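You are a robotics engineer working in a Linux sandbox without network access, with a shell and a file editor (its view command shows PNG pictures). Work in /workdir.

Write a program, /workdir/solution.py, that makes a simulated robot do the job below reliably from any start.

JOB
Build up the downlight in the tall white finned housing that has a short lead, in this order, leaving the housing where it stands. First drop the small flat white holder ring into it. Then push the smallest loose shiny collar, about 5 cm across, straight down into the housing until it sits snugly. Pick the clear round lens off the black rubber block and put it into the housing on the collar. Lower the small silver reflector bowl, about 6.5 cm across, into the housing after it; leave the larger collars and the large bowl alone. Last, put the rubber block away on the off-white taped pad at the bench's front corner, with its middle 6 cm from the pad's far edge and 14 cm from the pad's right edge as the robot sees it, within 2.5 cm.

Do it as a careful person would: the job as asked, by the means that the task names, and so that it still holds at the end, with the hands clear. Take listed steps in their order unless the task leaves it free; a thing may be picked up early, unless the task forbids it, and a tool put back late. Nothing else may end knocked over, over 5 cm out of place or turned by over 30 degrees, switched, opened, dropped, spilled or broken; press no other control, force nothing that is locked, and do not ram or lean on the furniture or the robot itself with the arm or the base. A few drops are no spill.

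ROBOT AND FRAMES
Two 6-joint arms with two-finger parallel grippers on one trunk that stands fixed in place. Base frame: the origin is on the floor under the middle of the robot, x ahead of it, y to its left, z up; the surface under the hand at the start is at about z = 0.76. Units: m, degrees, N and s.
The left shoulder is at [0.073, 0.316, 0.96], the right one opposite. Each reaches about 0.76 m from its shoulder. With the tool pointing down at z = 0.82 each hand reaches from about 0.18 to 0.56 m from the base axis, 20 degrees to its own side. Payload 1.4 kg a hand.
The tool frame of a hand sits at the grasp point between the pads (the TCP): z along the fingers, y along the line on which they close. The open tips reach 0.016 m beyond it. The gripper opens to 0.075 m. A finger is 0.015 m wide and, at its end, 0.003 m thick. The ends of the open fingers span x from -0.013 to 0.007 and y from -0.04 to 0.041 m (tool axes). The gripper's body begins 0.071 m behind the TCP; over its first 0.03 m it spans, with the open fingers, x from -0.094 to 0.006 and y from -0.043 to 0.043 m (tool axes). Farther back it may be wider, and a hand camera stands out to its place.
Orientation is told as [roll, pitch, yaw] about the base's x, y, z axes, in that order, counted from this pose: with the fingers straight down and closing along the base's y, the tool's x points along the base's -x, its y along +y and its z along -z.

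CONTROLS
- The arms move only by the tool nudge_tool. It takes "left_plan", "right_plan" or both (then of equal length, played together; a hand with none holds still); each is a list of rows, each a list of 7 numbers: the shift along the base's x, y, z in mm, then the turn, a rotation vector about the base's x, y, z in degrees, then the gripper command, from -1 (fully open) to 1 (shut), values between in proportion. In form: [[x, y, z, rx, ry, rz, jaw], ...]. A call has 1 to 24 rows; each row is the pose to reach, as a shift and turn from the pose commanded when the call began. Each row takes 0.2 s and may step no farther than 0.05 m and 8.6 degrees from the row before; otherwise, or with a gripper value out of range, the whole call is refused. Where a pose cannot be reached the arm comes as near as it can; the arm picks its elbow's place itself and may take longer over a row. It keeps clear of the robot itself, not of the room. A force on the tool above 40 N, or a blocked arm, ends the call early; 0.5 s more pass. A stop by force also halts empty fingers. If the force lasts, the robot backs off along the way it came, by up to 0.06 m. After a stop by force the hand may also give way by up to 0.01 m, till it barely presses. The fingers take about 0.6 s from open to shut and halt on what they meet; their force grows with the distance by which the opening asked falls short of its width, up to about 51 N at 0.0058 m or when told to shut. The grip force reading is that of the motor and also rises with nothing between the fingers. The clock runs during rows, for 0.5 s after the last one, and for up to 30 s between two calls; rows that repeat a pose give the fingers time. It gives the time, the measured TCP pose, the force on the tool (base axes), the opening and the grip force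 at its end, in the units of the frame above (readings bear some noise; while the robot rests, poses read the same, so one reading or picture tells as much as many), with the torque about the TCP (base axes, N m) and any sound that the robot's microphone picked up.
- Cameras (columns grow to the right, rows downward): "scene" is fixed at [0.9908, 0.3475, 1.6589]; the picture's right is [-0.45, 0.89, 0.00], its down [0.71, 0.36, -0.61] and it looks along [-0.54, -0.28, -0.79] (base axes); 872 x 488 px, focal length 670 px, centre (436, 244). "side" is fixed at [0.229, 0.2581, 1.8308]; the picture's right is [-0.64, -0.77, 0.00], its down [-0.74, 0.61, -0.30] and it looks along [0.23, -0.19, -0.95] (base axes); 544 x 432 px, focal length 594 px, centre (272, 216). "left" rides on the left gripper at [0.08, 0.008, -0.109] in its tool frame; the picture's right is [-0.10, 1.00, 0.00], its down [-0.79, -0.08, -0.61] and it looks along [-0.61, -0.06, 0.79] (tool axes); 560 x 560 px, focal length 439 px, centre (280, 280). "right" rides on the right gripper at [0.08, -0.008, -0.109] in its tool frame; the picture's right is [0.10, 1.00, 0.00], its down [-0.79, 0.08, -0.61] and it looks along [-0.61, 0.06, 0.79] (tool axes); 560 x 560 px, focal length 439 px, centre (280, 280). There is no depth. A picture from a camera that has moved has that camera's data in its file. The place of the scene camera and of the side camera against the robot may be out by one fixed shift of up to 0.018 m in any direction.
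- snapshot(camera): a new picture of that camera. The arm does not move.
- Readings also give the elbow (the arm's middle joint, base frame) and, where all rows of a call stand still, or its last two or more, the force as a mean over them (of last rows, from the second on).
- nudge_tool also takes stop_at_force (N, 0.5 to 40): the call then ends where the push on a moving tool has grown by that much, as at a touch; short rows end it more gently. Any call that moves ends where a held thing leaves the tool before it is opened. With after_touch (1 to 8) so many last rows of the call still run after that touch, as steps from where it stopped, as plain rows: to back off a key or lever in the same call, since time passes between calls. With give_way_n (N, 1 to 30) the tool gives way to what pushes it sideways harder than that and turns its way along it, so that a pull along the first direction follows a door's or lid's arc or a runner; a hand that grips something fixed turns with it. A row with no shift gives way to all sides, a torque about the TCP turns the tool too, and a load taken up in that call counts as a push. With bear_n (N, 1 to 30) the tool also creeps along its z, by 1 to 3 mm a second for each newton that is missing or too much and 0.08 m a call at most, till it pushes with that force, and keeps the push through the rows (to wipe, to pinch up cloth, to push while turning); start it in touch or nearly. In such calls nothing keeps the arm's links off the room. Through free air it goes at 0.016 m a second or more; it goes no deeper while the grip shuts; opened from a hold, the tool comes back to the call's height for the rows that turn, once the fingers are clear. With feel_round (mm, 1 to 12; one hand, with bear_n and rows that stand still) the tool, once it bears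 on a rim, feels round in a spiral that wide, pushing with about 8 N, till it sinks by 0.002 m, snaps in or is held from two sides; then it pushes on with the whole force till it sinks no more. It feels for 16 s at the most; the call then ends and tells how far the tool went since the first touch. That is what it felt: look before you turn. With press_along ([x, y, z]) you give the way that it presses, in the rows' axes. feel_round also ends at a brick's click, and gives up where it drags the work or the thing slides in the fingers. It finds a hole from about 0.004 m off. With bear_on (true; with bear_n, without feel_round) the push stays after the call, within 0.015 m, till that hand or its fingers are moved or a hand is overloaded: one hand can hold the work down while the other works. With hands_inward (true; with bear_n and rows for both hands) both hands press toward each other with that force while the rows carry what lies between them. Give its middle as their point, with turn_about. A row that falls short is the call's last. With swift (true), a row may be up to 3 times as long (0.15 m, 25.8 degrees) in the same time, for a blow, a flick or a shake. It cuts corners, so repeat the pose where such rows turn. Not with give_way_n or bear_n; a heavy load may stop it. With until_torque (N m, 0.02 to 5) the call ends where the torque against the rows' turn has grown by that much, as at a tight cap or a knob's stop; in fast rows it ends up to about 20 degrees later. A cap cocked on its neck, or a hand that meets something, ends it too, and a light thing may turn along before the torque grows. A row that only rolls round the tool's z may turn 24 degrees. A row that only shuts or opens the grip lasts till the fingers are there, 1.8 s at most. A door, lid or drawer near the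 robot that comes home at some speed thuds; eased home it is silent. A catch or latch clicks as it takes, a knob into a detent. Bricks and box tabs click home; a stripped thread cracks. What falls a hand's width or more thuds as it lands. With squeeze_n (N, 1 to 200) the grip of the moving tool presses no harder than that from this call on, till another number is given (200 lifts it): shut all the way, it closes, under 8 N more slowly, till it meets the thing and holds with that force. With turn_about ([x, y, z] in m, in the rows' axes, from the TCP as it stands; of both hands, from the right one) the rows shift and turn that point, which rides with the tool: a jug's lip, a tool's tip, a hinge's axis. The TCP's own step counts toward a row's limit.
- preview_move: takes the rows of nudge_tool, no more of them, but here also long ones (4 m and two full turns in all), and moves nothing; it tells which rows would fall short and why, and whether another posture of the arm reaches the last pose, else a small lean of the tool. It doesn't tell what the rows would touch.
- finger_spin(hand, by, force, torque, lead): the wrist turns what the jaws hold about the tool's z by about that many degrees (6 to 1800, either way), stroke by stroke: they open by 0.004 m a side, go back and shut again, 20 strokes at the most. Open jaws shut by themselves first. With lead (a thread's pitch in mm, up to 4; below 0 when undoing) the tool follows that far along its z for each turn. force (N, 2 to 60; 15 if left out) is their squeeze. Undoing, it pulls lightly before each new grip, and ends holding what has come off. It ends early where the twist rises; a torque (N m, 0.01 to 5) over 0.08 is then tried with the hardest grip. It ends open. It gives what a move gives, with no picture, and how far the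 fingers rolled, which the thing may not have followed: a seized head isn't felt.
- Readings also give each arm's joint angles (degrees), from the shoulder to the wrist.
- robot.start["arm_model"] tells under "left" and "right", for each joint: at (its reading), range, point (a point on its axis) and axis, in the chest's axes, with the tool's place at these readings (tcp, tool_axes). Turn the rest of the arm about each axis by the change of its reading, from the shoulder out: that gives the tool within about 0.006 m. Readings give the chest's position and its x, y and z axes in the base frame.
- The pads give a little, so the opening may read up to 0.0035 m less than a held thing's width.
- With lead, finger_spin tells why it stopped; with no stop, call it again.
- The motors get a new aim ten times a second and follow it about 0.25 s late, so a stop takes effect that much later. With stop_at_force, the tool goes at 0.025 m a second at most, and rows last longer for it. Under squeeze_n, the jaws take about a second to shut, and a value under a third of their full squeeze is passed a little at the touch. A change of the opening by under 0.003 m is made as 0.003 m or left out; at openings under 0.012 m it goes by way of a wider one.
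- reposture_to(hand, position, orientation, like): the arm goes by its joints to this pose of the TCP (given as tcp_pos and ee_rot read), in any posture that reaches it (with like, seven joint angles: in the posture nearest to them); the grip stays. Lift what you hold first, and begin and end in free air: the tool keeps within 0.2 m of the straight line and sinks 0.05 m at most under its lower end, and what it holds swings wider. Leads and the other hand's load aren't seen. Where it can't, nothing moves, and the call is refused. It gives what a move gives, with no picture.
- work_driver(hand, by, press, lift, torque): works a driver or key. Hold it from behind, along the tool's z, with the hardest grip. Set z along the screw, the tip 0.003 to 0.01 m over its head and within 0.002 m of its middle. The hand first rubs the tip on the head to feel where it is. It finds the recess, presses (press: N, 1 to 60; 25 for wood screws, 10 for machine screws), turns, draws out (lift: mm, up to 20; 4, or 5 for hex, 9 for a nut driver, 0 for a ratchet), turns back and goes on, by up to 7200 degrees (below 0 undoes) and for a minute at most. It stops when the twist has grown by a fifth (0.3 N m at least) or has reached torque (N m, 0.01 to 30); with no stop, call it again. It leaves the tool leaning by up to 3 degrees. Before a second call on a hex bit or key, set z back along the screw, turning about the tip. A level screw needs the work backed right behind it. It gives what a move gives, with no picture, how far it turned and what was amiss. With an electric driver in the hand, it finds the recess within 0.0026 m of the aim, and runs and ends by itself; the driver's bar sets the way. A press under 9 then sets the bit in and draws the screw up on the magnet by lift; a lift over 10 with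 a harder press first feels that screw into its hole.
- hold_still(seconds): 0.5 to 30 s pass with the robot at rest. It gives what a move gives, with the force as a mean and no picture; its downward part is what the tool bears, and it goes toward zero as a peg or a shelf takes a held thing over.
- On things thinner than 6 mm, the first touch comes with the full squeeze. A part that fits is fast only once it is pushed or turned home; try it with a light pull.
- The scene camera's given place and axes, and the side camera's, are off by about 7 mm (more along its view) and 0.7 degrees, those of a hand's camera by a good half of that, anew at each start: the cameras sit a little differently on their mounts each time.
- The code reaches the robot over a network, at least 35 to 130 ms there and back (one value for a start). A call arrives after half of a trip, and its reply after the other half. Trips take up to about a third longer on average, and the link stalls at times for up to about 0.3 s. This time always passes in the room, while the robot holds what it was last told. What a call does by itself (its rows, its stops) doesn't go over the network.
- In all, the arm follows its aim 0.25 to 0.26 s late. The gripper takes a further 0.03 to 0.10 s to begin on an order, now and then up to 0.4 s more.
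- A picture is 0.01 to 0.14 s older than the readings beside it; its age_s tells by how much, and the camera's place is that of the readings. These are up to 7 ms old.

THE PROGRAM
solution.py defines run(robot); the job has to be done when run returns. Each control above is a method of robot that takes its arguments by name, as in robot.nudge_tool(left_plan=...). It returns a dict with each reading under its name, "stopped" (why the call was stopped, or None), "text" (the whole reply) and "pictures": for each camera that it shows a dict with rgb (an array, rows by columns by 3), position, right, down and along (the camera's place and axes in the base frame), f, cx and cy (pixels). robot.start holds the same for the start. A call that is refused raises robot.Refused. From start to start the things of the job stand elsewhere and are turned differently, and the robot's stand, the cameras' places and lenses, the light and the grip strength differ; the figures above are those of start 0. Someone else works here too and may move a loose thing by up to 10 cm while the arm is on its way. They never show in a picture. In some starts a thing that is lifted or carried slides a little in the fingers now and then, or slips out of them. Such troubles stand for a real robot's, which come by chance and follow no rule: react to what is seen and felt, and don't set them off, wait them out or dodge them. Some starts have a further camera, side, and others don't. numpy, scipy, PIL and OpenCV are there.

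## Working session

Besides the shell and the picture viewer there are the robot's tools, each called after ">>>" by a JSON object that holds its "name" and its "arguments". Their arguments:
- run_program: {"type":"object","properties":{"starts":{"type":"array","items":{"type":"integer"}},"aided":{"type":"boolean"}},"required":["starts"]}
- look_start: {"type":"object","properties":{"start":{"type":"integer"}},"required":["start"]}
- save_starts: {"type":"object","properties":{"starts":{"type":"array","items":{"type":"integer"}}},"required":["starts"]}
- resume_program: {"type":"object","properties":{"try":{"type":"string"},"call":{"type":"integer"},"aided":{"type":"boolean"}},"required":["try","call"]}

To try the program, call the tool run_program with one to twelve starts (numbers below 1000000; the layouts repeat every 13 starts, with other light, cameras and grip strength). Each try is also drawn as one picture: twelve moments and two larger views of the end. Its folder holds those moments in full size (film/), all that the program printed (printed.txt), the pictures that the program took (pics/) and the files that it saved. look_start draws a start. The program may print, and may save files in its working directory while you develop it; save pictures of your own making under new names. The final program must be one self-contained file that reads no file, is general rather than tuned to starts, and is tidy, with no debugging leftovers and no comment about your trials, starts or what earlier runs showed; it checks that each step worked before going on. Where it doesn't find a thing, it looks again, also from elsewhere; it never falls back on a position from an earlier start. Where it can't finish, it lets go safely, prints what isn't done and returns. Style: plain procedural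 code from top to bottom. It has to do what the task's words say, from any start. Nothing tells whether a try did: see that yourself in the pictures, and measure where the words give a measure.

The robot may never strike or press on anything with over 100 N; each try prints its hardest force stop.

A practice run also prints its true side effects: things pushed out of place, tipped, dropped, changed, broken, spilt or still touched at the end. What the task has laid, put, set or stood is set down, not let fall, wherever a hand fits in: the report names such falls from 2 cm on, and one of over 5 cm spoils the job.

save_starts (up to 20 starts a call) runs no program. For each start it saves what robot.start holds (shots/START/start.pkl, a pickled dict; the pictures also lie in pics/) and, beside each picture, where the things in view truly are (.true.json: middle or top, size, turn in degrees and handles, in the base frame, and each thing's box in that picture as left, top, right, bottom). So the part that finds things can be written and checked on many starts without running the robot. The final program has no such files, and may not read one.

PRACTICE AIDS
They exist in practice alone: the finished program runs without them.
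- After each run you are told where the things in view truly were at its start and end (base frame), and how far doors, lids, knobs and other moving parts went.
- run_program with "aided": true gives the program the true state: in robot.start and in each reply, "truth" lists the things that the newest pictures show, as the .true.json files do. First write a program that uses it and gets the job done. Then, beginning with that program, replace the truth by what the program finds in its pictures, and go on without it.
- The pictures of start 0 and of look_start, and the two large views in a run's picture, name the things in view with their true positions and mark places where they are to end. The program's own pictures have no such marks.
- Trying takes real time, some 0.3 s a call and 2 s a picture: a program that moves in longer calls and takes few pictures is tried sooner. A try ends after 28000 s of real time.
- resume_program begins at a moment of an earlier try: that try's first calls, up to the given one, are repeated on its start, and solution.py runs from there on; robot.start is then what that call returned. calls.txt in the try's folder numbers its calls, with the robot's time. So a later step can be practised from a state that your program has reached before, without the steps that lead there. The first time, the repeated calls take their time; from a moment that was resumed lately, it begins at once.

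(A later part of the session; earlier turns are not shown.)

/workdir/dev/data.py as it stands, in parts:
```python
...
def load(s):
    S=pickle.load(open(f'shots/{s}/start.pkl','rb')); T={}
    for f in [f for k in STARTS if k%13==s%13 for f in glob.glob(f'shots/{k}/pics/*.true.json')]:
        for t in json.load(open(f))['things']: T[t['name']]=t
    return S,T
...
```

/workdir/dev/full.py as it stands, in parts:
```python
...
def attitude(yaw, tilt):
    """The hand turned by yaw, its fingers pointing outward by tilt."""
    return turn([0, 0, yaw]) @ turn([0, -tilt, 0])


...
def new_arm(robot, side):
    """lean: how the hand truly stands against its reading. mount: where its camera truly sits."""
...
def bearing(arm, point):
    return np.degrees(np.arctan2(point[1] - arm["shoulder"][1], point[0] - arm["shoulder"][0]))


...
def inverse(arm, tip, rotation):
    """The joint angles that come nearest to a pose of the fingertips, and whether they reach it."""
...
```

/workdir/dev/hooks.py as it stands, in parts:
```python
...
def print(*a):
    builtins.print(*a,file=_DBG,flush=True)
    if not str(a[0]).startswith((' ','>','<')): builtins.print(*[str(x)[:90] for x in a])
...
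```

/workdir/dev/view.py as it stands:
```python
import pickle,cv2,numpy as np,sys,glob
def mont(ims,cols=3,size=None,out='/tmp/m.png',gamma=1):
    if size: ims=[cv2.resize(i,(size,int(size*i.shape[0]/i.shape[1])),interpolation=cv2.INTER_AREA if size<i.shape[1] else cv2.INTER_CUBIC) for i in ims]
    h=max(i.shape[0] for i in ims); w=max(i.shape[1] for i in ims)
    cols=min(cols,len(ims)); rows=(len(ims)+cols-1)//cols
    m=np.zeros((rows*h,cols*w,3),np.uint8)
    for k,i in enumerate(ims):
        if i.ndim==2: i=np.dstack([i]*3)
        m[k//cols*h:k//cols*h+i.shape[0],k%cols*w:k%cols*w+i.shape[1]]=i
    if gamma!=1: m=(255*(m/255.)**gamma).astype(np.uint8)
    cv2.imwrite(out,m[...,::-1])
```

```bash
cd /workdir; cat dev/p3.py; cat dev/hooks.py; cat dev/mk.sh dev/cs.sh dev/tr.sh dev/sm.sh
```

```text
# ---------------------------------------------------------------- pictures

def as_view(picture):
    grey = cv2.GaussianBlur(np.asarray(picture["rgb"], np.float32).mean(2), (0, 0), 0.8)
    return dict(grey=grey, slopes=np.gradient(grey)[::-1], free=np.ones(grey.shape, np.uint8), f=picture["f"],
                centre=np.array([picture["cx"], picture["cy"]]) - 0.5, position=np.array(picture["position"], float),
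                axes=np.array([picture["right"], picture["down"], picture["along"]], float))


def project(view, points):
    local = (points - view["position"]) @ view["axes"].T
    return view["centre"] + view["f"] * local[..., :2] / np.maximum(local[..., 2:], 1e-3)


def sample(image, pixels):
    return map_coordinates(image, [pixels[..., 1], pixels[..., 0]], order=1, mode="constant")


def cover(view, points, margin=5):
    """Marks the part of the picture that the hull of the points takes up as hidden."""
    hull = cv2.convexHull(np.clip(project(view, points), -3000, 3000).astype(np.int32))
    cv2.fillConvexPoly(view["free"], hull, 0)
    cv2.polylines(view["free"], [hull], True, 0, 2 * margin)


def hide(view, name, top):
    """Returns the view without what the thing takes up in it."""
    view, thing = dict(view, free=view["free"].copy()), THINGS[name]
    cover(view, np.vstack([top + (thing["radius"] + 0.0015) * ring_of(16) - drop * UP for drop in (0, thing["height"])]), 2)
    return view


def hand_view(arm):
    """A picture from the hand, with the camera's pose corrected and the gripper masked."""
    view = as_view(arm["robot"].snapshot(camera=arm["side"])["pictures"][arm["side"]])
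    position, rotation = view["position"] + view["axes"].T @ arm["camera"][0], view["axes"].T @ arm["camera"][1]
    tool = arm["lean"] @ rotation @ TOOL_DOWN
    view["position"] = position + arm["lean"] @ (view["position"] - position) + tool @ arm["mount"]
    view["axes"] = view["axes"] @ arm["lean"].T
    view.update(tcp=position, tool=tool, gap=float(reading(arm, "finger_gap")))
    for side in (-1, 1):
        for k in range(len(FINGER) - 1):
            cover(view, position + finger_corners(FINGER[k:k + 2], view["gap"], side) @ tool.T)
    cover(view, position + box([-0.094, 0.007], [-0.07, 0.07], [-0.052, -0.1]) @ tool.T)
    return view


def normals(view, points, tangents, outward):
    pixels = project(view, points)
    along = project(view, points + 1e-4 * tangents) - pixels
    across = np.stack([along[:, 1], -along[:, 0]], 1) / (np.linalg.norm(along, axis=1)[:, None] + 1e-12)
    side = np.sum(across * (project(view, points + 1e-4 * outward) - pixels), 1)
    return pixels, across * np.sign(side)[:, None]


def nearest_edges(view, pixels, across, polarity, reach):
    """Looks along each normal for the nearest edge that runs the right way. Returns the edges and their strength."""
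    offsets = np.arange(-reach - 0.25, reach + 0.3, 0.25)
    places = pixels[:, None] + offsets[:, None] * across[:, None]
    x, y = (sample(slope, places) for slope in view["slopes"])
    slope, skew = x * across[:, :1] + y * across[:, 1:], np.abs(x * across[:, 1:] - y * across[:, :1])
    slope = np.where(polarity[:, None] == 0, np.abs(slope), slope * polarity[:, None])
    before, peak, after = slope[:, :-2], slope[:, 1:-1], slope[:, 2:]
    strength = peak * (peak >= before) * (peak > after) * (skew[:, 1:-1] < 0.4 * peak)
    best = np.arange(len(pixels)), np.argmax(np.sqrt(np.clip(strength, 0, 12)) * np.exp(-(offsets[1:-1] / reach) ** 2), 1)
    fine = 0.5 * (before - after)[best] / np.minimum((before - 2 * peak + after)[best], -1e-6)
    return pixels + (offsets[1:-1][best[1]] + 0.25 * np.clip(fine, -1, 1))[:, None] * across, strength[best]


def fit_edges(view, outline, guess, spread, reaches, slack=1.0):
    """Fits outline(values) -> (points, tangents, outward, polarity, visible) to the picture's edges.

    The rows of spread are the likely errors of the guess.
    Returns the values and the share of the visible outline that lies on an edge.
    """
    values, used = np.array(guess, float), np.zeros(len(spread))
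    for reach in reaches:
        points, tangents, outward, polarity, visible = outline(values)
        pixels, across = normals(view, points, tangents, outward)
        seen = visible & (sample(view["free"], pixels) > 0)
        edges, strength = nearest_edges(view, pixels, across, polarity, reach)
        weight, scale = seen * np.clip(strength / 4 - 0.25, 0, 1), max(0.35, reach / 5)
        slopes = np.array([np.sum((project(view, outline(values + 0.01 * step)[0]) - pixels) * across, 1)
                           for step in spread]).T / 0.01
        miss, change = np.sum((pixels - edges) * across, 1), np.zeros(len(spread))
        for _ in range(5):
            robust = weight / (1 + ((miss + slopes @ change) / scale) ** 2) / (3 * scale) ** 2
            change = np.linalg.solve(slopes.T @ (slopes * robust[:, None]) + np.eye(len(spread)),
                                     -slopes.T @ (robust * miss) - used)
        values, used = values + change @ spread, used + change
    good = seen & (strength > 2) & (np.abs(miss + slopes @ change) < slack)
    return values, good.sum() / max(seen.sum(), 0.4 * visible.sum(), 1)


def best_fit(view, outline, starts, shifts, spread):
    """Tries each start of an outline at every shift, and fits the few that match the picture's edges best."""
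    x, y = view["slopes"]
    steep = np.hypot(x, y) + 1e-3
    strong, disc = np.clip(steep / 3 - 0.33, 0, 1) * view["free"], cv2.getStructuringElement(cv2.MORPH_ELLIPSE, (5, 5))
    facing = np.array([cv2.dilate(strong * np.clip(((x * a + y * b) / steep - 0.87) / 0.1, 0, 1), disc)
                       for a, b, _ in ring_of(16).tolist()])
    matches = []
    for start in starts:
        points, tangents, outward, polarity, visible = outline(start)
        keep = np.flatnonzero(visible)[::2]
        across = normals(view, points, tangents, outward)[1][keep] * np.where(polarity[keep] < 0, -1, 1)[:, None]
        way = np.round(np.arctan2(across[:, 1], across[:, 0]) * 8 / np.pi).astype(int) % 16
        pixels = np.clip(np.round(project(view, points[keep] + shifts[:, None])), 0, np.array(x.shape[::-1]) - 1).astype(int)
        scores = np.maximum(*(facing[k, pixels[..., 1], pixels[..., 0]]
                              for k in (way, (way + 8 * (polarity[keep] == 0)) % 16))).mean(1)
        matches += [(scores[k], np.r_[start[:3] + shifts[k], start[3:]]) for k in np.argsort(-scores)[:3]]
    starts = [start for _, start in sorted(matches, key=lambda match: -match[0])[:5]]
    return max((fit_edges(view, outline, start, spread, (5, 4, 3, 2, 2)) for start in starts), key=lambda fit: fit[1])


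def calibrate_mount(arm, view):
    """Finds where the hand's camera sits from the outline of the open fingers."""
    rows = []
    for side in (-1, 1):
        corners = np.array([(-0.019, 0, -0.004), (0.001, 0, 0.016), (0.007, 0, 0.016), (0.007, 0.0025, 0.016),
                            (0.007, 0.0066, -0.004)])
        corners = (corners + [0, view["gap"] / 2, 0]) * [1, side, 1]
        outward = [(0, -side, 0), (0, -side, 0), (0, 0, 1), (0, side, 0)]
        for a, b, out, count in zip(corners, corners[1:], outward, (14, 4, 4, 14)):
            rows += [(a + (b - a) * (k + 0.5) / count, (b - a) / np.linalg.norm(b - a), out) for k in range(count)]
    points, tangents, outward = (np.array(column) @ view["tool"].T for column in zip(*rows))
    ones = np.ones(len(points))

    def outline(shift):
        return view["tcp"] + points + shift, tangents, outward, ones, ones > 0

    view = dict(view, free=np.ones_like(view["free"]))
    side = np.arange(-12, 13) * 0.001
    shift, quality = best_fit(view, outline, [np.zeros(3)], box(side, side, side[::3]) @ view["axes"], 0.01 * np.eye(3))
    if quality > 0.6:
        arm["mount"] = arm["mount"] - view["tool"].T @ shift
    return quality > 0.6


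def round_outline(view, name):
    """The circles of a round thing as a function of (place, tilt about x and y, unused yaw)."""
    thing, spokes = THINGS[name], ring_of(72)
    local = np.vstack([radius * spokes + height * UP for radius, height, _ in thing["circles"]])
    outward = np.vstack([spokes] * len(thing["circles"]))
    tangents = np.cross(UP, outward)
    polarity = np.repeat([circle[2] for circle in thing["circles"]], len(spokes))

    def outline(values):
        rotation = turn([values[3], values[4], 0])
        points = values[:3] + local @ rotation.T
        rays, visible = (view["position"] - points) @ rotation, np.ones(len(local), bool)
        for height, radius in thing.get("solid", []):
            passing = local + rays * ((height - local[:, 2]) / rays[:, 2])[:, None]
            visible &= (height <= local[:, 2]) | (np.hypot(*passing.T[:2]) > radius + 0.001)
        return points, tangents @ rotation.T, outward @ rotation.T, polarity, visible

    return outline


def block_outline(view):
    """The silhouette of the block as a function of (place, tilt about x and y, yaw)."""
    rows = []
    for along, first, second in (np.roll(np.eye(3), k, 0) for k in range(3)):
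        for a, b in ((first, second), (first, -second), (-first, second), (-first, -second)):
            rows += [((a + b + share * along) * (BLOCK - 0.001) / 2 - BLOCK * UP / 2, along, a, b)
                     for share in np.linspace(-0.85, 0.85, int(along @ BLOCK / 0.0025))]
    columns = [np.array(column) for column in zip(*rows)]

    def outline(values):
        rotation = turn([values[3], values[4], 0]) @ turn([0, 0, values[5]])
        local, tangents, a, b = (column @ rotation.T for column in columns)
        rays = view["position"] - values[:3] - local
        return values[:3] + local, tangents, a + b, np.ones(len(a)), np.sum(rays * a, 1) * np.sum(rays * b, 1) < 0

    return outline


def outline_of(view, name):
    return block_outline(view) if name == "block" else round_outline(view, name)


def as_found(values, quality):
    """A fitted thing: its place, its tilt, its yaw and how much of its outline fits."""
    return dict(top=values[:3], tilt=np.r_[values[3:5], 0], yaw=values[5], quality=quality)


def measure_standing(view, name, guess, span, depth=0.016, tilt=3.0):
    """Fits a thing that stands about level, within span of a guess along the bench and depth along the line of sight."""
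    sight = guess - view["position"]
    pitch = 3.5 * np.linalg.norm(sight) / view["f"]
    side = np.arange(-round(span / pitch), round(span / pitch) + 1) * pitch
    along = np.arange(-round(depth / 0.008), round(depth / 0.008) + 1) * 0.008
    shifts = box(side, side, along) @ np.vstack([np.eye(3)[:2], sight / np.linalg.norm(sight)])
    starts = [np.r_[guess, 0, 0, yaw] for yaw in (range(-90, 90, 6) if name == "block" else [0])]
    spread = np.diag([0.02, 0.02, max(depth, 0.0003), tilt, tilt, 10])
    return as_found(*best_fit(view, outline_of(view, name), starts, shifts, spread))


def measure_inside(view, housing, name):
    """Fits a part on its seat, as seen through the housing's mouth. Returns how far off the middle it lies, or None."""
    upright, mouth = turn(housing["tilt"]), np.zeros_like(view["free"])
    cv2.fillConvexPoly(mouth, project(view, housing["top"] + MOUTH * ring_of(36) @ upright.T).astype(np.int32), 1)
    view, seat = dict(view, free=view["free"] & mouth), housing["top"] - THINGS[name]["seat"] * upright @ UP
    if name == "reflector":
        # Its outline is much like the lens's, but its light side covers the dark gap round the collar.
        part = measure_standing(view, name, seat, 0.005, depth=0.001, tilt=2.0)
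        bands = (project(view, housing["top"] - 0.02 * UP + radius * ring_of(72)) for radius in (0.027, 0.0335))
        inner, outer = (np.median(sample(view["grey"], band)[sample(view["free"], band) > 0]) for band in bands)
        there = inner > outer
    else:
        part = measure_standing(view, name, seat, 0.012, depth=0.004)
        there = part["quality"] > (0.45 if name == "collar" else 0.7)
    if not there or name == "collar" and measure_inside(view, housing, "ring") is not None:
        return None
    return upright.T @ (part["top"] - seat) * FLAT


def measure_held(view, name, guess, axis, enough):
    """Fits a thing in the fingers. Unless enough of it fits as before, it has shifted with the pads or slid down them."""
    closing, outline = view["tool"][:, 1], outline_of(view, name)
    before = np.r_[guess, turn_onto(UP, axis)[:2], np.degrees(np.arctan2(-closing[0], closing[1]))]
    quality = fit_edges(view, outline, before, np.diag([1e-4, 1e-4, 1e-4, 0.2, 0.2, 3]), (2, 2), 1.5)[1]
    if quality > enough:
        return as_found(before, quality)
    # Too little of the smaller parts shows to tell their distance from the camera, so they keep their place outward.
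    ways, spread = np.array([closing, UP, np.cross(closing, UP)]), np.diag([0.002, 0.002, 0.002, 1.5, 1.5, 3.0])
    spread[:3, :3] = ways * [[0.002], [0.002], [0.002 if name in ("reflector", "block") else 0.00015]]
    shifts = box(np.arange(-3, 4), np.arange(-6, 4), [0]) @ ways * 0.001
    return as_found(*best_fit(view, outline, [before], shifts, spread))


def top_view(view, image, low, size, height, cell):
    """The picture as seen from straight above, for things at the given height."""
    x, y = np.mgrid[:size[0], :size[1]] * cell
    pixels = project(view, np.stack([x + low[0], y + low[1], np.full(x.shape, height)], -1)).astype(np.float32)
    return cv2.remap(image, pixels[..., 0], pixels[..., 1], cv2.INTER_LINEAR)


def search(view, name, top, low, high, cell=0.0015):
    """Places between two corners where the picture looks like the thing, as (score, place), the best first."""
    size, layers, total = tuple(int(n) for n in (np.subtract(high, low) / cell)), {}, 0
    fineness = cell * view["f"] / (view["position"][2] - top)
    grey = cv2.GaussianBlur(view["grey"], (0, 0), max(0.1, 0.3 * fineness))
    for cue, radius, height, width, weight in THINGS[name]["looks"]:
        if height not in layers:
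            light = cv2.GaussianBlur(np.log(top_view(view, grey, low, size, top + height, cell) + 15), (0, 0), 0.6)
            free = cv2.erode(top_view(view, view["free"], low, size, top + height, cell), np.ones((5, 5)))
            dark = np.minimum((cv2.morphologyEx(light, cv2.MORPH_CLOSE, np.ones((47, 47))) - light) / 0.4, 1)
            layers[height] = dark, np.array(np.gradient(light)), free.astype(np.float32)
        dark, slopes, free = layers[height]
        half = int((radius + 3 * width) / cell) + 2
        spokes = np.mgrid[-half:half + 1, -half:half + 1].astype(np.float32)
        length = np.maximum(np.hypot(*spokes), 1e-3)
        band = np.exp(-0.5 * ((length * cell - radius) / width) ** 2)
        band /= band.sum()
        steep = np.hypot(*slopes)
        pairs = dict(edge=zip(slopes / np.maximum(steep, 0.05), band * spokes / length),
                     busy=[(np.minimum(steep / 0.08, 1), band)], dark=[(dark, band)])[cue]
        share = cv2.filter2D(free, -1, band, borderType=cv2.BORDER_CONSTANT)
        value = sum(cv2.filter2D(image * free, -1, kernel, borderType=cv2.BORDER_CONSTANT) for image, kernel in pairs)
        total = total + np.where(share > 0.35, weight * value / np.maximum(share, 0.7 if cue == "edge" else 0.1), -9)
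    peaks = np.argwhere((total == maximum_filter(total, 25)) & (total > 0.45))
    return sorted(((float(total[tuple(peak)]), np.r_[low + peak * cell, top]) for peak in peaks), key=lambda p: -p[0])


def pad_goal(view):
    """Where the block belongs as this picture has it, from the pad's far and right edges; None if they don't show."""
    low, size, cell = np.array([0.05, -0.65]), (190, 250), 0.004
    free = top_view(view, view["free"], low, size, PAD_TOP, cell).astype(np.float32)
    light = np.log(top_view(view, view["grey"], low, size, PAD_TOP, cell) + 15)
    light = np.clip(light - np.median(light[free > 0]), -0.1, 0.5) * free
    grid, matches = np.moveaxis(np.mgrid[-60:61, -60:61] * cell, 0, -1), []
    for yaw in range(-30, 31, 5):
        beyond = (np.abs(grid @ turn([0, 0, yaw])[:2, :2]) - PAD / 2).max(-1)
        inner, outer = (beyond < 0) & (beyond > -0.04), (beyond > 0) & (beyond < 0.03)
        score = cv2.filter2D(light, -1, (inner / inner.sum() - outer / outer.sum()).astype(np.float32))
        matches.append((score.max(), *(low + cell * np.array(np.unravel_index(score.argmax(), size))), yaw))
    score, *guess = max(matches)
    shares = np.linspace(-0.9, 0.9, 50)[:, None]
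    outward = np.repeat([[1.0, 0, 0], [0, -1.0, 0], [0, 1.0, 0]], len(shares), 0)
    tangents = np.cross(UP, outward)
    unit = outward + np.vstack([shares] * 3) * tangents

    def outline(values):
        rotation = turn([0, 0, values[2]])
        points = np.r_[values[:2], PAD_TOP] + unit * np.r_[PAD[0], values[3], 0] / 2 @ rotation.T
        return points, tangents @ rotation.T, outward @ rotation.T, -np.ones(len(unit)), np.ones(len(unit), bool)

    values, quality = fit_edges(view, outline, np.r_[guess, PAD[1]], np.diag([0.02, 0.02, 5, 0.015]), (8, 6, 4, 3, 2), 1.5)
    if score < 0.12 or quality < 0.45:
        return None
    return np.r_[values[:2], PAD_TOP] + turn([0, 0, values[2]]) @ ([PAD[0] / 2, -values[3] / 2, 0] + FROM_PAD_EDGES)




# ======== development hooks
import pickle, time as _time, traceback
np.set_printoptions(precision=1,suppress=True,linewidth=200)
LOG=[]; _R={}
import builtins
_DBG=open('dbg.txt','w')
def print(*a):
    builtins.print(*a,file=_DBG,flush=True)
    if not str(a[0]).startswith((' ','>','<')): builtins.print(*[str(x)[:90] for x in a])
NM=dict(housing='downlight housing',ring='holder ring',collar='reflector collar',lens='lens',reflector='reflector',block='rubber block')
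_as_view=as_view
def as_view(picture):
    v=_as_view(picture); v['jpg']=cv2.imencode('.png',np.asarray(picture['rgb'],'u1'))[1]; v['id']=_R['n']=_R.get('n',0)+1; return v
def _logged(fn):
    f0=globals()[fn]
    def g(view,name,guess,*a,**k):
        f=f0(view,name,guess,*a,**k)
        import sys; who=sys._getframe(1).f_code.co_name.replace('measure_inside','look_inside')
        t=_R.get('T',{}).get(NM[name]); e=''
        if t and t.get('foot_top_z'): e=(f['top']-np.r_[t['centre'][:2],t['foot_top_z'][0]+THINGS[name]['height']])*1e3
        print(f'   [{len(LOG)}] {who} {name}',f['top']*1e3,'d',(f['top']-guess)*1e3,'tilt',f['tilt'][:2],'yaw %.0f'%f['yaw'] if name=='block' else '','q %.2f'%f['quality'],'err',e)
        LOG.append(dict(tag=who+' '+name,name=name,fn=fn,found=dict(f),args=(guess,*a),kw=k,truth=_R.get('T'),call=_R['calls'],view={k:(np.packbits(v) if k=='free' else v) for k,v in view.items() if k not in('grey','slopes')}))
        return f
    globals()[fn]=g
_logged('measure_standing'); _logged('measure_held')
_drive=drive
def _state(arm,tag):
    T=_R.get('T',{}); h=T.get(NM['housing']); n=_R.get('part'); t=T.get(NM.get(n)); s=''
    if h: s+=' H %s t%s'%(np.array(h['centre'])*1e3,h.get('tilt'))
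    if h and t: s+=' %s-H %s bot %.0f t%s'%(n[:3],(np.array(t['centre'])-h['centre'])[:2]*1e3,t['foot_top_z'][0]*1e3,t.get('tilt'))
    print('      .',_R['calls'],tag,'tip',tip_pose(arm)[0]*1e3,'F',reading(arm,'wrist_force'),'gap %.1f/%.0f'%(reading(arm,'finger_gap')*1e3,reading(arm,'gripper_force')),s.replace('. ',' ').replace('.]',']'))
def drive(arm,aim):
    import sys; who=sys._getframe(2).f_code.co_name+'<'+sys._getframe(3).f_code.co_name
    if arm['load']: _R['part']=arm['load']['name']
    try: _drive(arm,aim)
    finally: _state(arm,who)
_set_gap=set_gap
def set_gap(arm,gap,**k):
    _set_gap(arm,gap,**k); _state(arm,'gap>%.1f'%(gap*1e3))
def _wrap(fn,after=None):
    f=globals()[fn]
    def g(*a,**k):
        arm=a[0] if 'side' in a[0] else a[0]['left']
        print(f"> {fn} {[x for x in a[1:] if isinstance(x,(str,int,float))]} t={arm['reply']['time']} call={_R['calls']}")
        try: r=f(*a,**k)
        except Exception as e:
            print('< raised',fn,repr(e)); raise
        if after: after(arm,a,r)
        return r
    globals()[fn]=g
def _tip(arm,a,r): print('<  tip',tip_pose(arm)[0]*1e3,'gap',reading(arm,'finger_gap')*1e3,'F',reading(arm,'wrist_force'),r if r is None or isinstance(r,(bool,np.bool_)) else (r['off']*1e3,r['tilt']) if isinstance(r,dict) else r*1e3)
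for _f in ('locate','take','put_in','let_go','set_down','build_in','put_block_away','line_up','sink_loose','sink_close','centre_collar'): _wrap(_f)
for _f in ('press_collar','look_inside','touch_down','calibrate_mount'): _wrap(_f,_tip)
_release=release
def release(arm,gap):
    load=arm['load']; print('  release',load['name'],'top',load_top(arm)*1e3,'off',tip_pose(arm)[1]@load['offset']*1e3); _truth(arm,load['name']); _release(arm,gap); _truth(arm,load['name'])
def _truth(arm,n):
    if 'truth' in arm['reply']:
        T={x['name']:x for x in arm['reply']['truth']}
        print('  TRUE',[(k,t['centre'],t.get('tilt'),t.get('foot_top_z')) for k in (n,'housing') for t in [T.get(NM[k])] if t])
_bg=block_and_goal
def block_and_goal(site,views):
    r=_bg(site,views); print('  block/goal',None if r is None else (r*1e3).ravel()); return r
class _Count:
    def __init__(s,r): s.r=r
    def __getattr__(s,k):
        a=getattr(s.r,k)
        if k in ('start','Refused'): return a
        def g(**kw):
            _R['calls']+=1; _R['pics']+=k=='snapshot'; o=a(**kw)
            if 'truth' in o: _R['T']={x['name']:x for x in o['truth']}
            if o['stopped']: print('  STOPPED',k,o['stopped'],o['text'][-200:].replace('\n',' | ') if 0 else '')
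            for l in o['text'].split('\n'):
                if 'sound' in l.lower() or 'click' in l or 'thud' in l: print('  SOUND',l[:150])
            if kw.get('bear_n'): print('  bear',o['left_tcp_pos'],o['left_wrist_force'],o['stopped'],[l for l in o['text'].split('\n') if not l.startswith(('left','right','chest','time','truth'))])
            return o
        return g
_run=run
def run(robot):
    _R.update(calls=0,pics=0); t=_time.time()
    try: _run(_Count(robot))
    finally:
        pickle.dump(LOG,open('log.pkl','wb'))
        print('calls',_R['calls'],'pics',_R['pics'],'real %.0f s'%(_time.time()-t),'cpu %.0f'%_time.process_time())
cd /workdir; cat dev/p1.py dev/p2.py dev/p3.py dev/p4.py > dev/full.py; cat dev/full.py dev/hooks.py "$@" > solution.py; python3 -m py_compile solution.py
# compact trace: cs.sh run start from to
awk -v p="$3" -v q="$4" 'index($0,p){c=1} c&&q!=""&&index($0,q){exit} c{print}' /workdir/runs/$(printf %03d $1)_start$2/dbg.txt | grep -v "<travel\|<rise\|rise<\|^> line_up\|TRUE" | sed 's/^ *//; s/  */ /g; s/\[ /[/g; s/ H \[[0-9 -]*\] t0//; s/ err .*//; s/ gap \([0-9.]*\/\)/ \1/; s/ F \[[^]]*\]//; s/confirm housing/rim/' | cut -c1-${W:-130}
# usage: tr.sh run start from-pattern lines [nth]
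awk -v p="$3" -v n="${5:-1}" 'index($0,p){c++} c>=n{print}' /workdir/runs/$(printf %03d $1)_start$2/dbg.txt | head -$4 | sed 's/^ *//; s/  */ /g; s/\[ /[/g' | cut -c1-${W:-190}
# one line a start: how each part came to lie
for d in /workdir/runs/$(printf %03d $1)_start*; do echo "$(basename $d) $(for p in ring collar lens reflector; do grep -A6 "release $p" $d/dbg.txt | grep -B3 -m1 'XXXX' ; grep -B1 -A3 "release $p" $d/dbg.txt | grep -o "TRUE \[('$p[^)]*), ('housing', [^]]*\]" | tail -2 | python3 -c "
import sys,re
o=[]
for l in sys.stdin:
    n=[float(x) for x in re.findall(r'-?\d+\.?\d*',l)]
    o.append('(%.0f,%.0f z%.0f t%d)'%((n[0]-n[6])*1e3,(n[1]-n[7])*1e3,n[4]*1e3,n[3]))
print('$p'[:3],'>'.join(o),end=' ')"; done) pokes $(grep -c '> sink_close' $d/dbg.txt)"; done
```

```bash
cd /workdir; sh dev/sm.sh 43; ls runs | tail -8; ls runs/043_start17
```

```text
043_start16 rin  col (3,-3 z810 t2)>(2,-1 z775 t4) len (2,0 z805 t3)>(2,0 z804 t4) ref (1,0 z793 t2)>(1,0 z793 t2)  pokes 4
043_start17 rin (0,0 z804 t2)>(-1,-1 z776 t0) col (-4,-1 z809 t1) len (-4,0 z808 t2) ref   pokes 0
043_start20 rin (1,-1 z807 t2)>(1,-1 z776 t0) col (5,-2 z808 t2)>(5,-2 z775 t4) len (0,2 z811 t1)>(-1,1 z804 t4) ref (0,0 z794 t1)>(0,0 z794 t1)  pokes 4
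043_start24 rin (0,1 z804 t3)>(0,1 z776 t0) col (2,0 z812 t3)>(3,1 z776 t0) len (2,2 z806 t1)>(1,2 z804 t0) ref (1,0 z792 t4)>(1,0 z792 t4)  pokes 2
043_start27 rin (1,-1 z805 t0)>(1,-1 z776 t0) col (1,0 z808 t0)>(1,0 z776 t0) len (0,0 z805 t1)>(0,0 z804 t0) ref   pokes 0
043_start28 rin  col  len  ref   pokes 0
041_start17
042_start24
043_start16
043_start17
043_start20
043_start24
043_start27
043_start28
calls.txt
dbg.txt
film
film.png
log.pkl
pics
printed.txt
solution.py
```

```bash
cd /workdir; W=170 sh dev/cs.sh 43 17 "> put_in ['lens']" "XXXX" | head -70
```

```text
> put_in ['lens'] t=122.2 call=136
. 138 travel<line_up tip [465.6 146.3 875.2] 43.5/15 len-H [-159 -10] bot 877 t0
. 139 travel<line_up tip [545.2 153.6 876.2] 43.5/16 len-H [-79 -3] bot 878 t0
[43] see_load lens [623.3 160.5 836.4] d [0. 0. 0.] tilt [0.1 0.8] q 0.72
[44] rim [624.7 156.8 828.9] d [-1.3 -3.7 1.9] tilt [0.2 1. ] q 0.90
. 143 trim<line_up tip [625. 157.2 833.5] 43.5/16 len-H [1 0] bot 835 t1
[45] see_load lens [625.6 157.4 839.7] d [0. 0. 0.] tilt [-1. -0.6] q 0.74
[46] rim [624.4 156.2 828.6] d [-0.5 -0.5 -0.4] tilt [0. 0.2] q 0.96
. 145 trim<line_up tip [624.3 155.3 829.4] 43.5/16 len-H [1 -1] bot 831 t1
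[47] see_load lens [624.9 155.6 835.6] d [0. 0. 0.] tilt [-1.5 -0.4] q 0.61
[48] rim [624.5 156.6 828.4] d [0. 0.4 -0.2] tilt [-0.1 0. ] q 0.89
> sink_loose [] t=129.5 call=146
. 147 move<sink_loose tip [623.7 155.6 812.5] 43.5/15 len-H [0 -1] bot 814 t1
[49] rim [622.8 157.2 828.6] d [-1.8 0.6 0.2] tilt [-0.3 -1. ] q 0.69
. 149 trim<sink_loose tip [618.5 156.8 808.5] 43.5/15 len-H [-5 0] bot 810 t2
[50] rim [622.7 157.2 828.2] d [-0.1 0. -0.3] tilt [0.1 -0.1] q 0.79
> touch_down [np.float64(0.8074497188892293)] t=131.4 call=150
. 151 trim<touch_down tip [619.3 156.5 807.9] 43.5/15 len-H [-4 0] bot 809 t2
. 152 trim<touch_down tip [619.3 156.6 806.7] 43.5/15 len-H [-4 0] bot 808 t2
< tip [619.3 156.6 806.7] gap 43.5 None
release lens top [620.2 156.8 812.8] off [0.8 0.2 6.1]
. 153 gap>47.5 tip [620.7 155.9 807.4] 45.4/0 len-H [-3 0] bot 804 t0
. 154 gap>47.5 tip [620.7 155.9 807.4] 45.4/0 len-H [-3 0] bot 804 t0
. 155 gap>49.5 tip [620.8 155.7 807.5] 45.4/0 len-H [-3 0] bot 804 t0
. 156 gap>51.5 tip [620.9 155.5 807.5] 45.4/0 len-H [-3 0] bot 804 t0
< raised put_in RuntimeError('the fingers would not let go of the lens')
lens: the fingers would not let go of the lens
> let_go [] t=148.4 call=156
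. 159 travel<let_go tip [534.9 151.5 862.4] 45.6/0 H [539 155 848] t3 len-H [-2 -1] bot 856 t3
. 160 travel<let_go tip [459.3 143.4 866.6] 45.6/0 H [463 147 852] t2 len-H [-2 -1] bot 861 t2
STOPPED reposture_to stopped (left hand): the force on the tool passed its limit at 65 N (the readings are from after the stop); the commanded pose is now the measured on
while setting it back: stopped (left hand): the force on the tool passed its limit at 65 N (the readings are from after the stop); the commanded pose is now the measured 
. 164 gap>75.0 tip [391. 133.9 872.2] 50.9/0 H [391 139 857] t3 len-H [-4 1] bot 866 t3
> look_inside ['lens'] t=162.9 call=164
. 165 travel<look_at tip [518.7 154.3 887.7] 56.8/0 H [518 148 872] t24 len-H [1 16] bot 864 t24
[51] look_inside housing [639.9 133.2 841.4] d [17.2 -24.1 13.2] tilt [0.1 0.2] q 0.10
> locate ['housing'] t=165.4 call=167
. 170 travel<look_at tip [559.1 294.5 950.4] 57.0/0 H [558 288 935] t26 len-H [0 16] bot 925 t26
. 175 travel<look_at tip [487. 292.8 986. ] 57.0/0 H [483 289 969] t8 len-H [11 9] bot 973 t8
. 188 travel<look_at tip [373.9 231.5 1003.9] 57.1/0 H [367 232 988] t20 len-H [16 0] bot 985 t20
. 193 travel<look_at tip [378.6 440.7 998.9] 57.1/0 H [372 437 983] t18 len-H [13 10] bot 980 t18
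. 198 travel<look_at tip [441.1 464.1 984. ] 57.1/0 H [438 458 967] t11 len-H [11 10] bot 969 t11
. 199 travel<look_at tip [521.8 381.9 972.5] 57.1/0 H [520 377 955] t6 len-H [6 13] bot 962 t6
. 204 travel<look_at tip [573.7 179.2 953.2] 57.3/0 H [573 176 934] t8 len-H [-17 -8] bot 906 t58
< raised look_inside RuntimeError('the housing is not to be seen')
< raised build_in RuntimeError('the housing is not to be seen')
stopped: the housing is not to be seen
> let_go [] t=193.6 call=208
. 210 gap>75.0 tip [551.8 67.6 960. ] 57.3/0 H [552 66 941] t9 len-H [-19 -4] bot 912 t60
not done: lens, reflector, block
calls 210 pics 77 real 293 s cpu 24
```

```bash
cd /workdir; W=170 sh dev/cs.sh 43 27 "> build_in ['reflector']" "XXXX" | head -60; cat runs/043_start27/calls.txt | tail -22 | cut -c1-250
```

```text
> build_in ['reflector'] t=114.3 call=137
> locate ['reflector'] t=114.3 call=137
. 140 travel<look_at tip [472.6 166.4 925.7] 47.6/0 len-H [0 0] bot 804 t0
[49] confirm reflector [374.2 243.3 787.9] d [-0.8 -0.7 2.9] tilt [1. -0.5] q 0.82
> take ['reflector', 23] t=117.5 call=142
. 143 gap>52.0 tip [350.6 243.9 934.1] 51.3/0 len-H [0 0] bot 804 t0
[50] confirm reflector [368.8 240.8 787.9] d [-4.1 0.4 0.1] tilt [0.7 1.7] q 0.83
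. 147 gap>20.0 tip [372.6 240.2 823.3] 21.4/0 len-H [0 0] bot 804 t0
. 148 move<take tip [369.9 240.7 799. ] 21.4/0 len-H [0 0] bot 804 t0
[51] confirm reflector [338.4 219.3 798.8] d [-32. -20.9 11. ] tilt [-1. -1.1] q 0.02
< raised take RuntimeError('the reflector is not to be seen under the hand')
reflector: the reflector is not to be seen under the hand
> let_go [] t=126.3 call=149
. 152 gap>75.0 tip [371.4 240.4 877.9] 74.8/0 len-H [0 0] bot 804 t0
> locate ['reflector'] t=131.3 call=152
[52] confirm reflector [280.3 232.1 788.4] d [-1.7 0.1 3.4] tilt [-0.1 -0.9] q 0.87
> take ['reflector', 23] t=133.0 call=156
. 157 gap>52.0 tip [253.9 240.3 934.9] 51.0/0 len-H [0 0] bot 804 t0
[53] confirm reflector [279.5 232.7 787.7] d [1.8 0.5 -0.3] tilt [-0.1 0.1] q 0.82
. 161 gap>20.0 tip [277.4 233.8 822.9] 20.7/0 len-H [0 0] bot 804 t0
. 162 move<take tip [279.1 233.2 798.8] 20.7/0 len-H [0 0] bot 804 t0
[54] confirm reflector [279.8 232.4 788. ] d [0.2 -0.4 0.3] tilt [0.3 0.4] q 0.81
. 164 move<take tip [279.3 233.1 798.8] 20.7/0 len-H [0 0] bot 804 t0
< raised take Refused('it found no way there; nothing moved')
reflector: it found no way there; nothing moved
> let_go [] t=142.1 call=164
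. 167 gap>75.0 tip [279.6 232.8 877.1] 74.8/0 len-H [0 0] bot 804 t0
> locate ['reflector'] t=147.8 call=167
[55] confirm reflector [280.9 231.3 788.3] d [-1.1 0.8 3.3] tilt [-0.2 -1.3] q 0.86
> take ['reflector', 23] t=149.6 call=171
. 172 gap>52.0 tip [254.2 239.9 935. ] 53.7/0 len-H [0 0] bot 804 t0
[56] confirm reflector [280.5 232.3 788.2] d [3.4 0.3 0.4] tilt [-0.3 -0.3] q 0.79
. 176 gap>20.0 tip [275.8 232.3 822.3] 21.1/0 len-H [0 0] bot 804 t0
. 177 move<take tip [278.8 232.7 798.6] 21.1/0 len-H [0 0] bot 804 t0
[57] confirm reflector [280.1 232.5 788. ] d [-0. -0. -0.2] tilt [0.4 0.2] q 0.81
. 179 move<take tip [278.9 232.5 798.6] 21.1/0 len-H [0 0] bot 804 t0
< raised take Refused('it found no way there; nothing moved')
reflector: it found no way there; nothing moved
> let_go [] t=158.7 call=179
. 182 gap>75.0 tip [278.6 232.5 876.2] 75.1/0 len-H [0 0] bot 804 t0
> locate ['reflector'] t=163.9 call=182
[58] confirm reflector [280.7 231.3 788.4] d [-1.3 0.8 3.4] tilt [-0.2 -1.1] q 0.86
> take ['reflector', 23] t=165.7 call=186
. 187 gap>52.0 tip [254.7 240.1 934.9] 51.0/0 len-H [0 0] bot 804 t0
[59] confirm reflector [280.3 232.4 788.4] d [2.7 0.5 0.4] tilt [-0.3 -0.3] q 0.80
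. 191 gap>20.0 tip [276.2 234. 821.8] 21.1/0 len-H [0 0] bot 804 t0
. 192 move<take tip [278.7 233.4 799. ] 21.1/0 len-H [0 0] bot 804 t0
[60] confirm reflector [279.5 232.1 787.6] d [-0.6 -0.6 -0.7] tilt [0.3 0.3] q 0.82
. 194 move<take tip [278.8 233.3 799. ] 21.1/0 len-H [0 0] bot 804 t0
< raised take Refused('it found no way there; nothing moved')
reflector: it found no way there; nothing moved
> let_go [] t=174.6 call=194
. 197 gap>75.0 tip [279.5 232.9 876.3] 75.1/0 len-H [0 0] bot 804 t0
> locate ['reflector'] t=179.8 call=197
[61] confirm reflector [280.6 231.5 788.1] d [-1.4 -0.5 3.1] tilt [-0. -1.] q 0.85
> take ['reflector', 23] t=181.7 call=201
. 202 gap>52.0 tip [255.4 240.2 935.1] 51.3/0 len-H [0 0] bot 804 t0
[62] confirm reflector [280.3 232.3 788.2] d [2.6 0.6 0.4] tilt [-0.3 -0.3] q 0.83
. 206 gap>20.0 tip [275.6 232.2 820.7] 19.7/0 len-H [0 0] bot 804 t0
. 207 move<take tip [278.2 233.1 798.7] 19.7/0 len-H [0 0] bot 804 t0
231 223.2 s nudge_tool
232 224.0 s reposture_to
233 224.1 s snapshot
234 226.4 s hold_still
235 227.4 s reposture_to
236 229.2 s nudge_tool
237 229.3 s snapshot
238 229.4 s snapshot
239 231.1 s reposture_to
240 231.1 s snapshot
241 234.4 s nudge_tool
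242 235.5 s reposture_to
243 236.4 s reposture_to
244 236.5 s snapshot
245 239.7 s nudge_tool
246 240.5 s reposture_to
247 240.6 s snapshot
248 242.9 s hold_still
249 243.9 s reposture_to
250 245.7 s nudge_tool
251 247.8 s hold_still
252 249.2 s nudge_tool
```

```bash
cd /workdir; cat dev/xr.py dev/x10.py; python3 - <<'E'
import pickle,sys
sys.path.insert(0,'dev')
import full as F, numpy as np
np.set_printoptions(precision=1,suppress=True)
class R: pass
r=R(); r.start=pickle.load(open('shots/27/start.pkl','rb'))
a=F.new_arm(r,'left')
print(a['model']['range'],a['shoulder'])
for z in (0.799,0.779):
  for t in (11,17,23,29):
    p=np.array([0.279,0.233,z]); print(z,t,F.inverse(a,p,F.attitude(F.bearing(a,p),t)))
E
```

```text
_AM={'left': {'at': [-38.9, 4.63, 0.0, 90.97, 84.01, 90.65, -38.81], 'range': [[-148.0, 173.0], [-88.0, 118.0], [0.0, 0.0], [2.0, 175.0], [-88.0, 88.0], [2.0, 178.0], [-118.0, 118.0]], 'point': [[0.06, 0.3, -0.0409], [0.0756, 0.3125, 0.0], [0.0756, 0.3125, 0.0], [0.0922, 0.3259, 0.2631], [0.2865, 0.4827, 0.2989], [0.3176, 0.5079, 0.2252], [0.2868, 0.4835, 0.1896]], 'axis': [[0.0, 0.0, -1.0], [-0.628, 0.7782, 0.0], [0.0, 0.0, 0.0], [-0.628, 0.7782, 0.0], [-0.628, 0.7782, 0.0], [0.7782, 0.628, 0.0068], [0.0018, -0.0131, 0.9999]], 'slides': [False, False, False, False, False, False, False], 'tcp': [0.2426, 0.4852, 0.0587], 'tool_axes': [[-1.0, -0.0017, 0.0018], [-0.0017, 0.9999, 0.0131], [-0.0018, 0.0131, -0.9999]]}, 'right': {'at': [39.89, 8.59, 0.0, 86.34, 84.86, 89.7, 39.71], 'range': [[-148.0, 173.0], [-88.0, 118.0], [0.0, 0.0], [2.0, 175.0], [-88.0, 88.0], [2.0, 178.0], [-118.0, 118.0]], 'point': [[0.06, -0.3, -0.0409], [0.0753, -0.2872, 0.0], [0.0753, -0.2872, 0.0], [0.1056, -0.2619, 0.261], [0.2968, -0.102, 0.2997], [0.3274, -0.0765, 0.2259], [0.2971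, -0.1016, 0.1905]], 'axis': [[0.0, 0.0, 1.0], [-0.6413, 0.7673, 0.0], [0.0, 0.0, 0.0], [-0.6413, 0.7673, 0.0], [-0.6413, 0.7673, 0.0], [-0.7673, -0.6413, -0.0037], [-0.0006, 0.0064, -1.0]], 'slides': [False, False, False, False, False, False, False], 'tcp': [0.253, -0.1009, 0.0595], 'tool_axes': [[-1.0, -0.0031, 0.0005], [-0.0031, 1.0, 0.0064], [-0.0006, 0.0064, -1.0]]}}

def _resumed(robot,housing):
    st=robot.r.start; st.setdefault('arm_model',_AM); st['pictures']=robot.snapshot(camera='left')['pictures']|robot.snapshot(camera='right')['pictures']
    arm=new_arm(robot,'left'); arm['inward']=-1
    return arm,dict(robot=robot, left=arm, places={'housing':np.array(housing)}, loose=[], shifts={}, asides={})

def _run(robot):
    arm,site=_resumed(robot,[.597,.033,.827]); _R["part"]=PART; P=builtins.print
    def st(tag):
        t=_R['T'].get(NM[PART]); P(tag,tip_pose(arm)[0]*1e3,'gap %.1f'%(reading(arm,'finger_gap')*1e3),'F',reading(arm,'wrist_force'),t and (t['centre'],t['tilt'],t['foot_top_z']),_R['T'][NM['housing']]['centre'][:2])
    arm['reply']=robot.hold_still(seconds=.5); st('start')
    MODE
[[-148.0, 173.0], [-88.0, 118.0], [0.0, 0.0], [2.0, 175.0], [-88.0, 88.0], [2.0, 178.0], [-118.0, 118.0]] [0.1 0.3 0.9]
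0.799 11 (array([ 17. ,   3.6, 140.6,  24.8,  90. ,   0. ]), np.True_)
0.799 17 (array([ 17. ,  -2. , 146.8,  18.3,  90. ,   0. ]), np.True_)
0.799 23 (array([ 17. ,  -7.5, 152.9,  11.6,  90. ,   0. ]), np.True_)
0.799 29 (array([ 17. , -12.7, 159. ,   4.7,  90. ,   0. ]), np.True_)
0.779 11 (array([ 17. ,   7.3, 142.6,  19.1,  90. ,   0. ]), np.True_)
0.779 17 (array([ 17. ,   2.2, 148.9,  11.9,  90. ,   0. ]), np.True_)
0.779 23 (array([ 17. ,  -2.6, 155.2,   4.5,  90. ,   0. ]), np.True_)
0.779 29 (array([ 17. ,  -7. , 161.4,  -3.4,  90. ,   0. ]), np.True_)
```

```bash
cd /workdir; W=170 sh dev/cs.sh 43 28 "> build_in ['ring']" "XXXX" | head -70
```

```text
> build_in ['ring'] t=5.2 call=9
> locate ['ring'] t=5.2 call=9
[1] confirm ring [560.6 175.6 769.5] d [-3.4 0.6 6.5] tilt [0.2 -0.6] q 0.99
> take ['ring', 23] t=8.4 call=13
. 14 gap>52.0 tip [500.2 191.4 900.5] 52.1/0
[2] confirm ring [561.3 180.5 770.3] d [2.3 5.4 1.4] tilt [0.7 -1.2] q 0.99
. 18 move<take tip [560.8 180.2 782.1] 52.1/0
[3] confirm ring [560.1 180.4 770. ] d [-0.2 0.5 -0.2] tilt [0.2 -0.1] q 1.00
. 20 move<take tip [560. 179.1 765.9] 52.1/0
. 21 gap>0.0 tip [560.1 178.5 766. ] 36.6/12
. 22 move<take tip [555.7 179.5 780.6] 36.6/12 rin-H [66 115] bot 773 t1
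[4] see_load ring [554.6 179.5 786.1] d [-1.1 -1.8 1.6] tilt [0.6 1.9] q 0.99
> put_in ['ring'] t=17.0 call=23
. 25 travel<line_up tip [521.7 116.4 877. ] 36.6/12 rin-H [33 53] bot 870 t0
STOPPED reposture_to stopped (left hand): the held thing left the tool; the commanded pose is now the measured one 
< raised line_up RuntimeError('stopped (left hand): the held thing left the tool; the commanded pose is now the measured one')
< raised put_in RuntimeError('stopped (left hand): the held thing left the tool; the commanded pose is now the measured one')
ring: stopped (left hand): the held thing left the tool; the commanded pose is now the measured one
> let_go [] t=20.1 call=26
. 28 gap>75.0 tip [494. 68. 875.3] 74.9/0 rin-H [69 63] bot 760 t180
> look_inside ['ring'] t=23.9 call=28
. 29 travel<look_at tip [516.7 58.9 894.3] 74.9/0 rin-H [69 63] bot 760 t180
[5] look_inside housing [486.1 60.3 836.9] d [-0.4 3.3 9.9] tilt [-1.3 0.8] q 0.87
[6] look_inside ring [483.3 62.3 788.7] d [-2.1 3. 0.8] tilt [0.4 0.2] q 0.24
< tip [537.1 51. 911.1] gap 74.89999999999999 None
> locate ['ring'] t=26.1 call=31
. 34 travel<look_at tip [518.6 96.4 908.4] 74.9/0 rin-H [69 63] bot 760 t180
[7] confirm ring [554.8 121.4 769.8] d [-4.7 1.9 6.8] tilt [-0.5 0.1] q 0.50
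[8] confirm ring [554.8 121.4 769.6] d [-2.2 1.4 6.6] tilt [-0.6 0.1] q 0.50
. 37 travel<look_at tip [389.7 250.9 904.9] 74.9/0 rin-H [69 63] bot 760 t180
. 38 travel<look_at tip [277.1 359.1 909.2] 74.9/0 rin-H [69 63] bot 760 t180
[9] confirm ring [176.7 469. 784.6] d [-6.8 -24.5 21.6] tilt [0. 0.] q 0.19
. 41 travel<look_at tip [322.1 439.6 953.7] 74.9/0 rin-H [69 63] bot 760 t180
. 46 travel<look_at tip [484.2 271.8 944.2] 74.9/0 rin-H [69 63] bot 760 t180
[10] confirm ring [555.4 124.7 768.3] d [-2.6 0.7 5.3] tilt [-0.5 0. ] q 0.50
[11] confirm ring [555.4 124.7 768.3] d [-0.1 3.2 5.3] tilt [-0.5 0. ] q 0.50
. 49 travel<look_at tip [490.4 287. 899.6] 74.9/0 rin-H [69 63] bot 760 t180
. 50 travel<look_at tip [482.2 432.8 897.4] 74.9/0 rin-H [69 63] bot 760 t180
[12] confirm ring [549.2 615.1 748.8] d [8.7 -4.4 -14.2] tilt [0.4 -0.5] q 0.35
. 53 travel<look_at tip [486. 443.3 930.3] 74.9/0 rin-H [69 63] bot 760 t180
. 54 travel<look_at tip [499.5 308.7 958.4] 74.9/0 rin-H [69 63] bot 760 t180
[13] confirm ring [554.2 122. 768.7] d [-3.8 1. 5.7] tilt [-0.5 0.4] q 0.50
[14] confirm ring [554.3 122. 768.5] d [-2.7 2. 5.5] tilt [-0.5 0.3] q 0.50
[15] confirm ring [553.5 120.5 768.5] d [-3. 1. 5.5] tilt [-0.4 0.3] q 0.50
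[16] confirm ring [553.5 120.5 768.4] d [-2. -1. 5.4] tilt [-0.4 0.3] q 0.50
. 67 travel<look_at tip [427.7 137.1 955.5] 74.9/0 rin-H [69 63] bot 760 t180
. 72 travel<look_at tip [425.3 135.6 954.9] 74.9/0 rin-H [69 63] bot 760 t180
[17] confirm ring [554.8 123.6 769.4] d [-3.2 1.1 6.4] tilt [-0.4 0.3] q 0.50
[18] confirm ring [554.9 123.5 769.1] d [-0.6 2. 6.1] tilt [-0.4 0.2] q 0.50
. 75 travel<look_at tip [449.2 237. 956. ] 74.9/0 rin-H [69 63] bot 760 t180
. 80 travel<look_at tip [450.7 236.3 957.1] 74.9/0 rin-H [69 63] bot 760 t180
[19] confirm ring [555.1 124.2 768.9] d [-2.9 1.7 5.9] tilt [-0.5 0.3] q 0.50
[20] confirm ring [555.2 124.2 768.8] d [-0.3 2.7 5.8] tilt [-0.6 0.2] q 0.50
. 83 travel<look_at tip [451.2 279.9 935.4] 74.9/0 rin-H [69 63] bot 760 t180
. 84 travel<look_at tip [405.5 414.8 966.2] 74.9/0 rin-H [69 63] bot 760 t180
. 89 travel<look_at tip [406.4 413.1 968.6] 74.9/0 rin-H [69 63] bot 760 t180
. 90 travel<look_at tip [451.7 277.2 936.4] 74.9/0 rin-H [69 63] bot 760 t180
[21] confirm ring [555. 125.1 768.3] d [-3. 1.1 5.3] tilt [-0.4 0.2] q 0.50
[22] confirm ring [555.2 125. 768.1] d [-0.3 3.5 5.1] tilt [-0.4 0.1] q 0.50
. 93 travel<look_at tip [491.7 287. 901.5] 74.9/0 rin-H [69 63] bot 760 t180
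. 94 travel<look_at tip [484.7 431. 900. ] 74.9/0 rin-H [69 63] bot 760 t180
[23] confirm ring [517.6 593.6 750.8] d [-22.9 -18.4 -12.2] tilt [0.1 -0.1] q 0.26
. 97 travel<look_at tip [543.5 432.5 931.7] 74.9/0 rin-H [69 63] bot 760 t180
. 102 travel<look_at tip [552.5 218. 928.5] 74.9/0 rin-H [69 63] bot 760 t180
[24] confirm ring [554.9 123.6 769.1] d [-3.1 1.1 6.1] tilt [-0.6 0.4] q 0.50
[25] confirm ring [555. 123.6 768.9] d [-0.5 2.1 5.9] tilt [-0.6 0.3] q 0.50
[26] confirm ring [554.7 122.9 768.5] d [-3.3 0.4 5.5] tilt [-0.6 0.3] q 0.50
[27] confirm ring [554.7 122.9 768.4] d [-2.3 2.9 5.4] tilt [-0.6 0.3] q 0.50
> let_go [] t=90.3 call=110
. 112 gap>75.0 tip [498.9 140.5 902.1] 74.9/0 rin-H [69 63] bot 760 t180
```

```bash
cd /workdir; python3 dev/lg.py "43.28:2,7,10,17" "dict(half=70,K=3,cols=4,dots=False,mask=False)"; grep -o "holder ring[^}]*}" runs/043_start28/printed.txt | head -2; python3 -c "
import json,glob
t=json.load(open(sorted(glob.glob('shots/28/pics/*scene.true.json')+glob.glob('shots/28/*scene.true.json'))[0]))
for x in (t if isinstance(t,list) else t['things']):
    if 'ring' in x['name']: print(x)
"
```

```text
{'name': 'holder ring', 'centre': [0.56, 0.179, 0.762], 'size': [0.038, 0.036, 0.003], 'yaw': 91.0, 'tilt': 0, 'foot_top_z': [0.76, 0.763], 'box': [598, 374, 629, 402]}
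```

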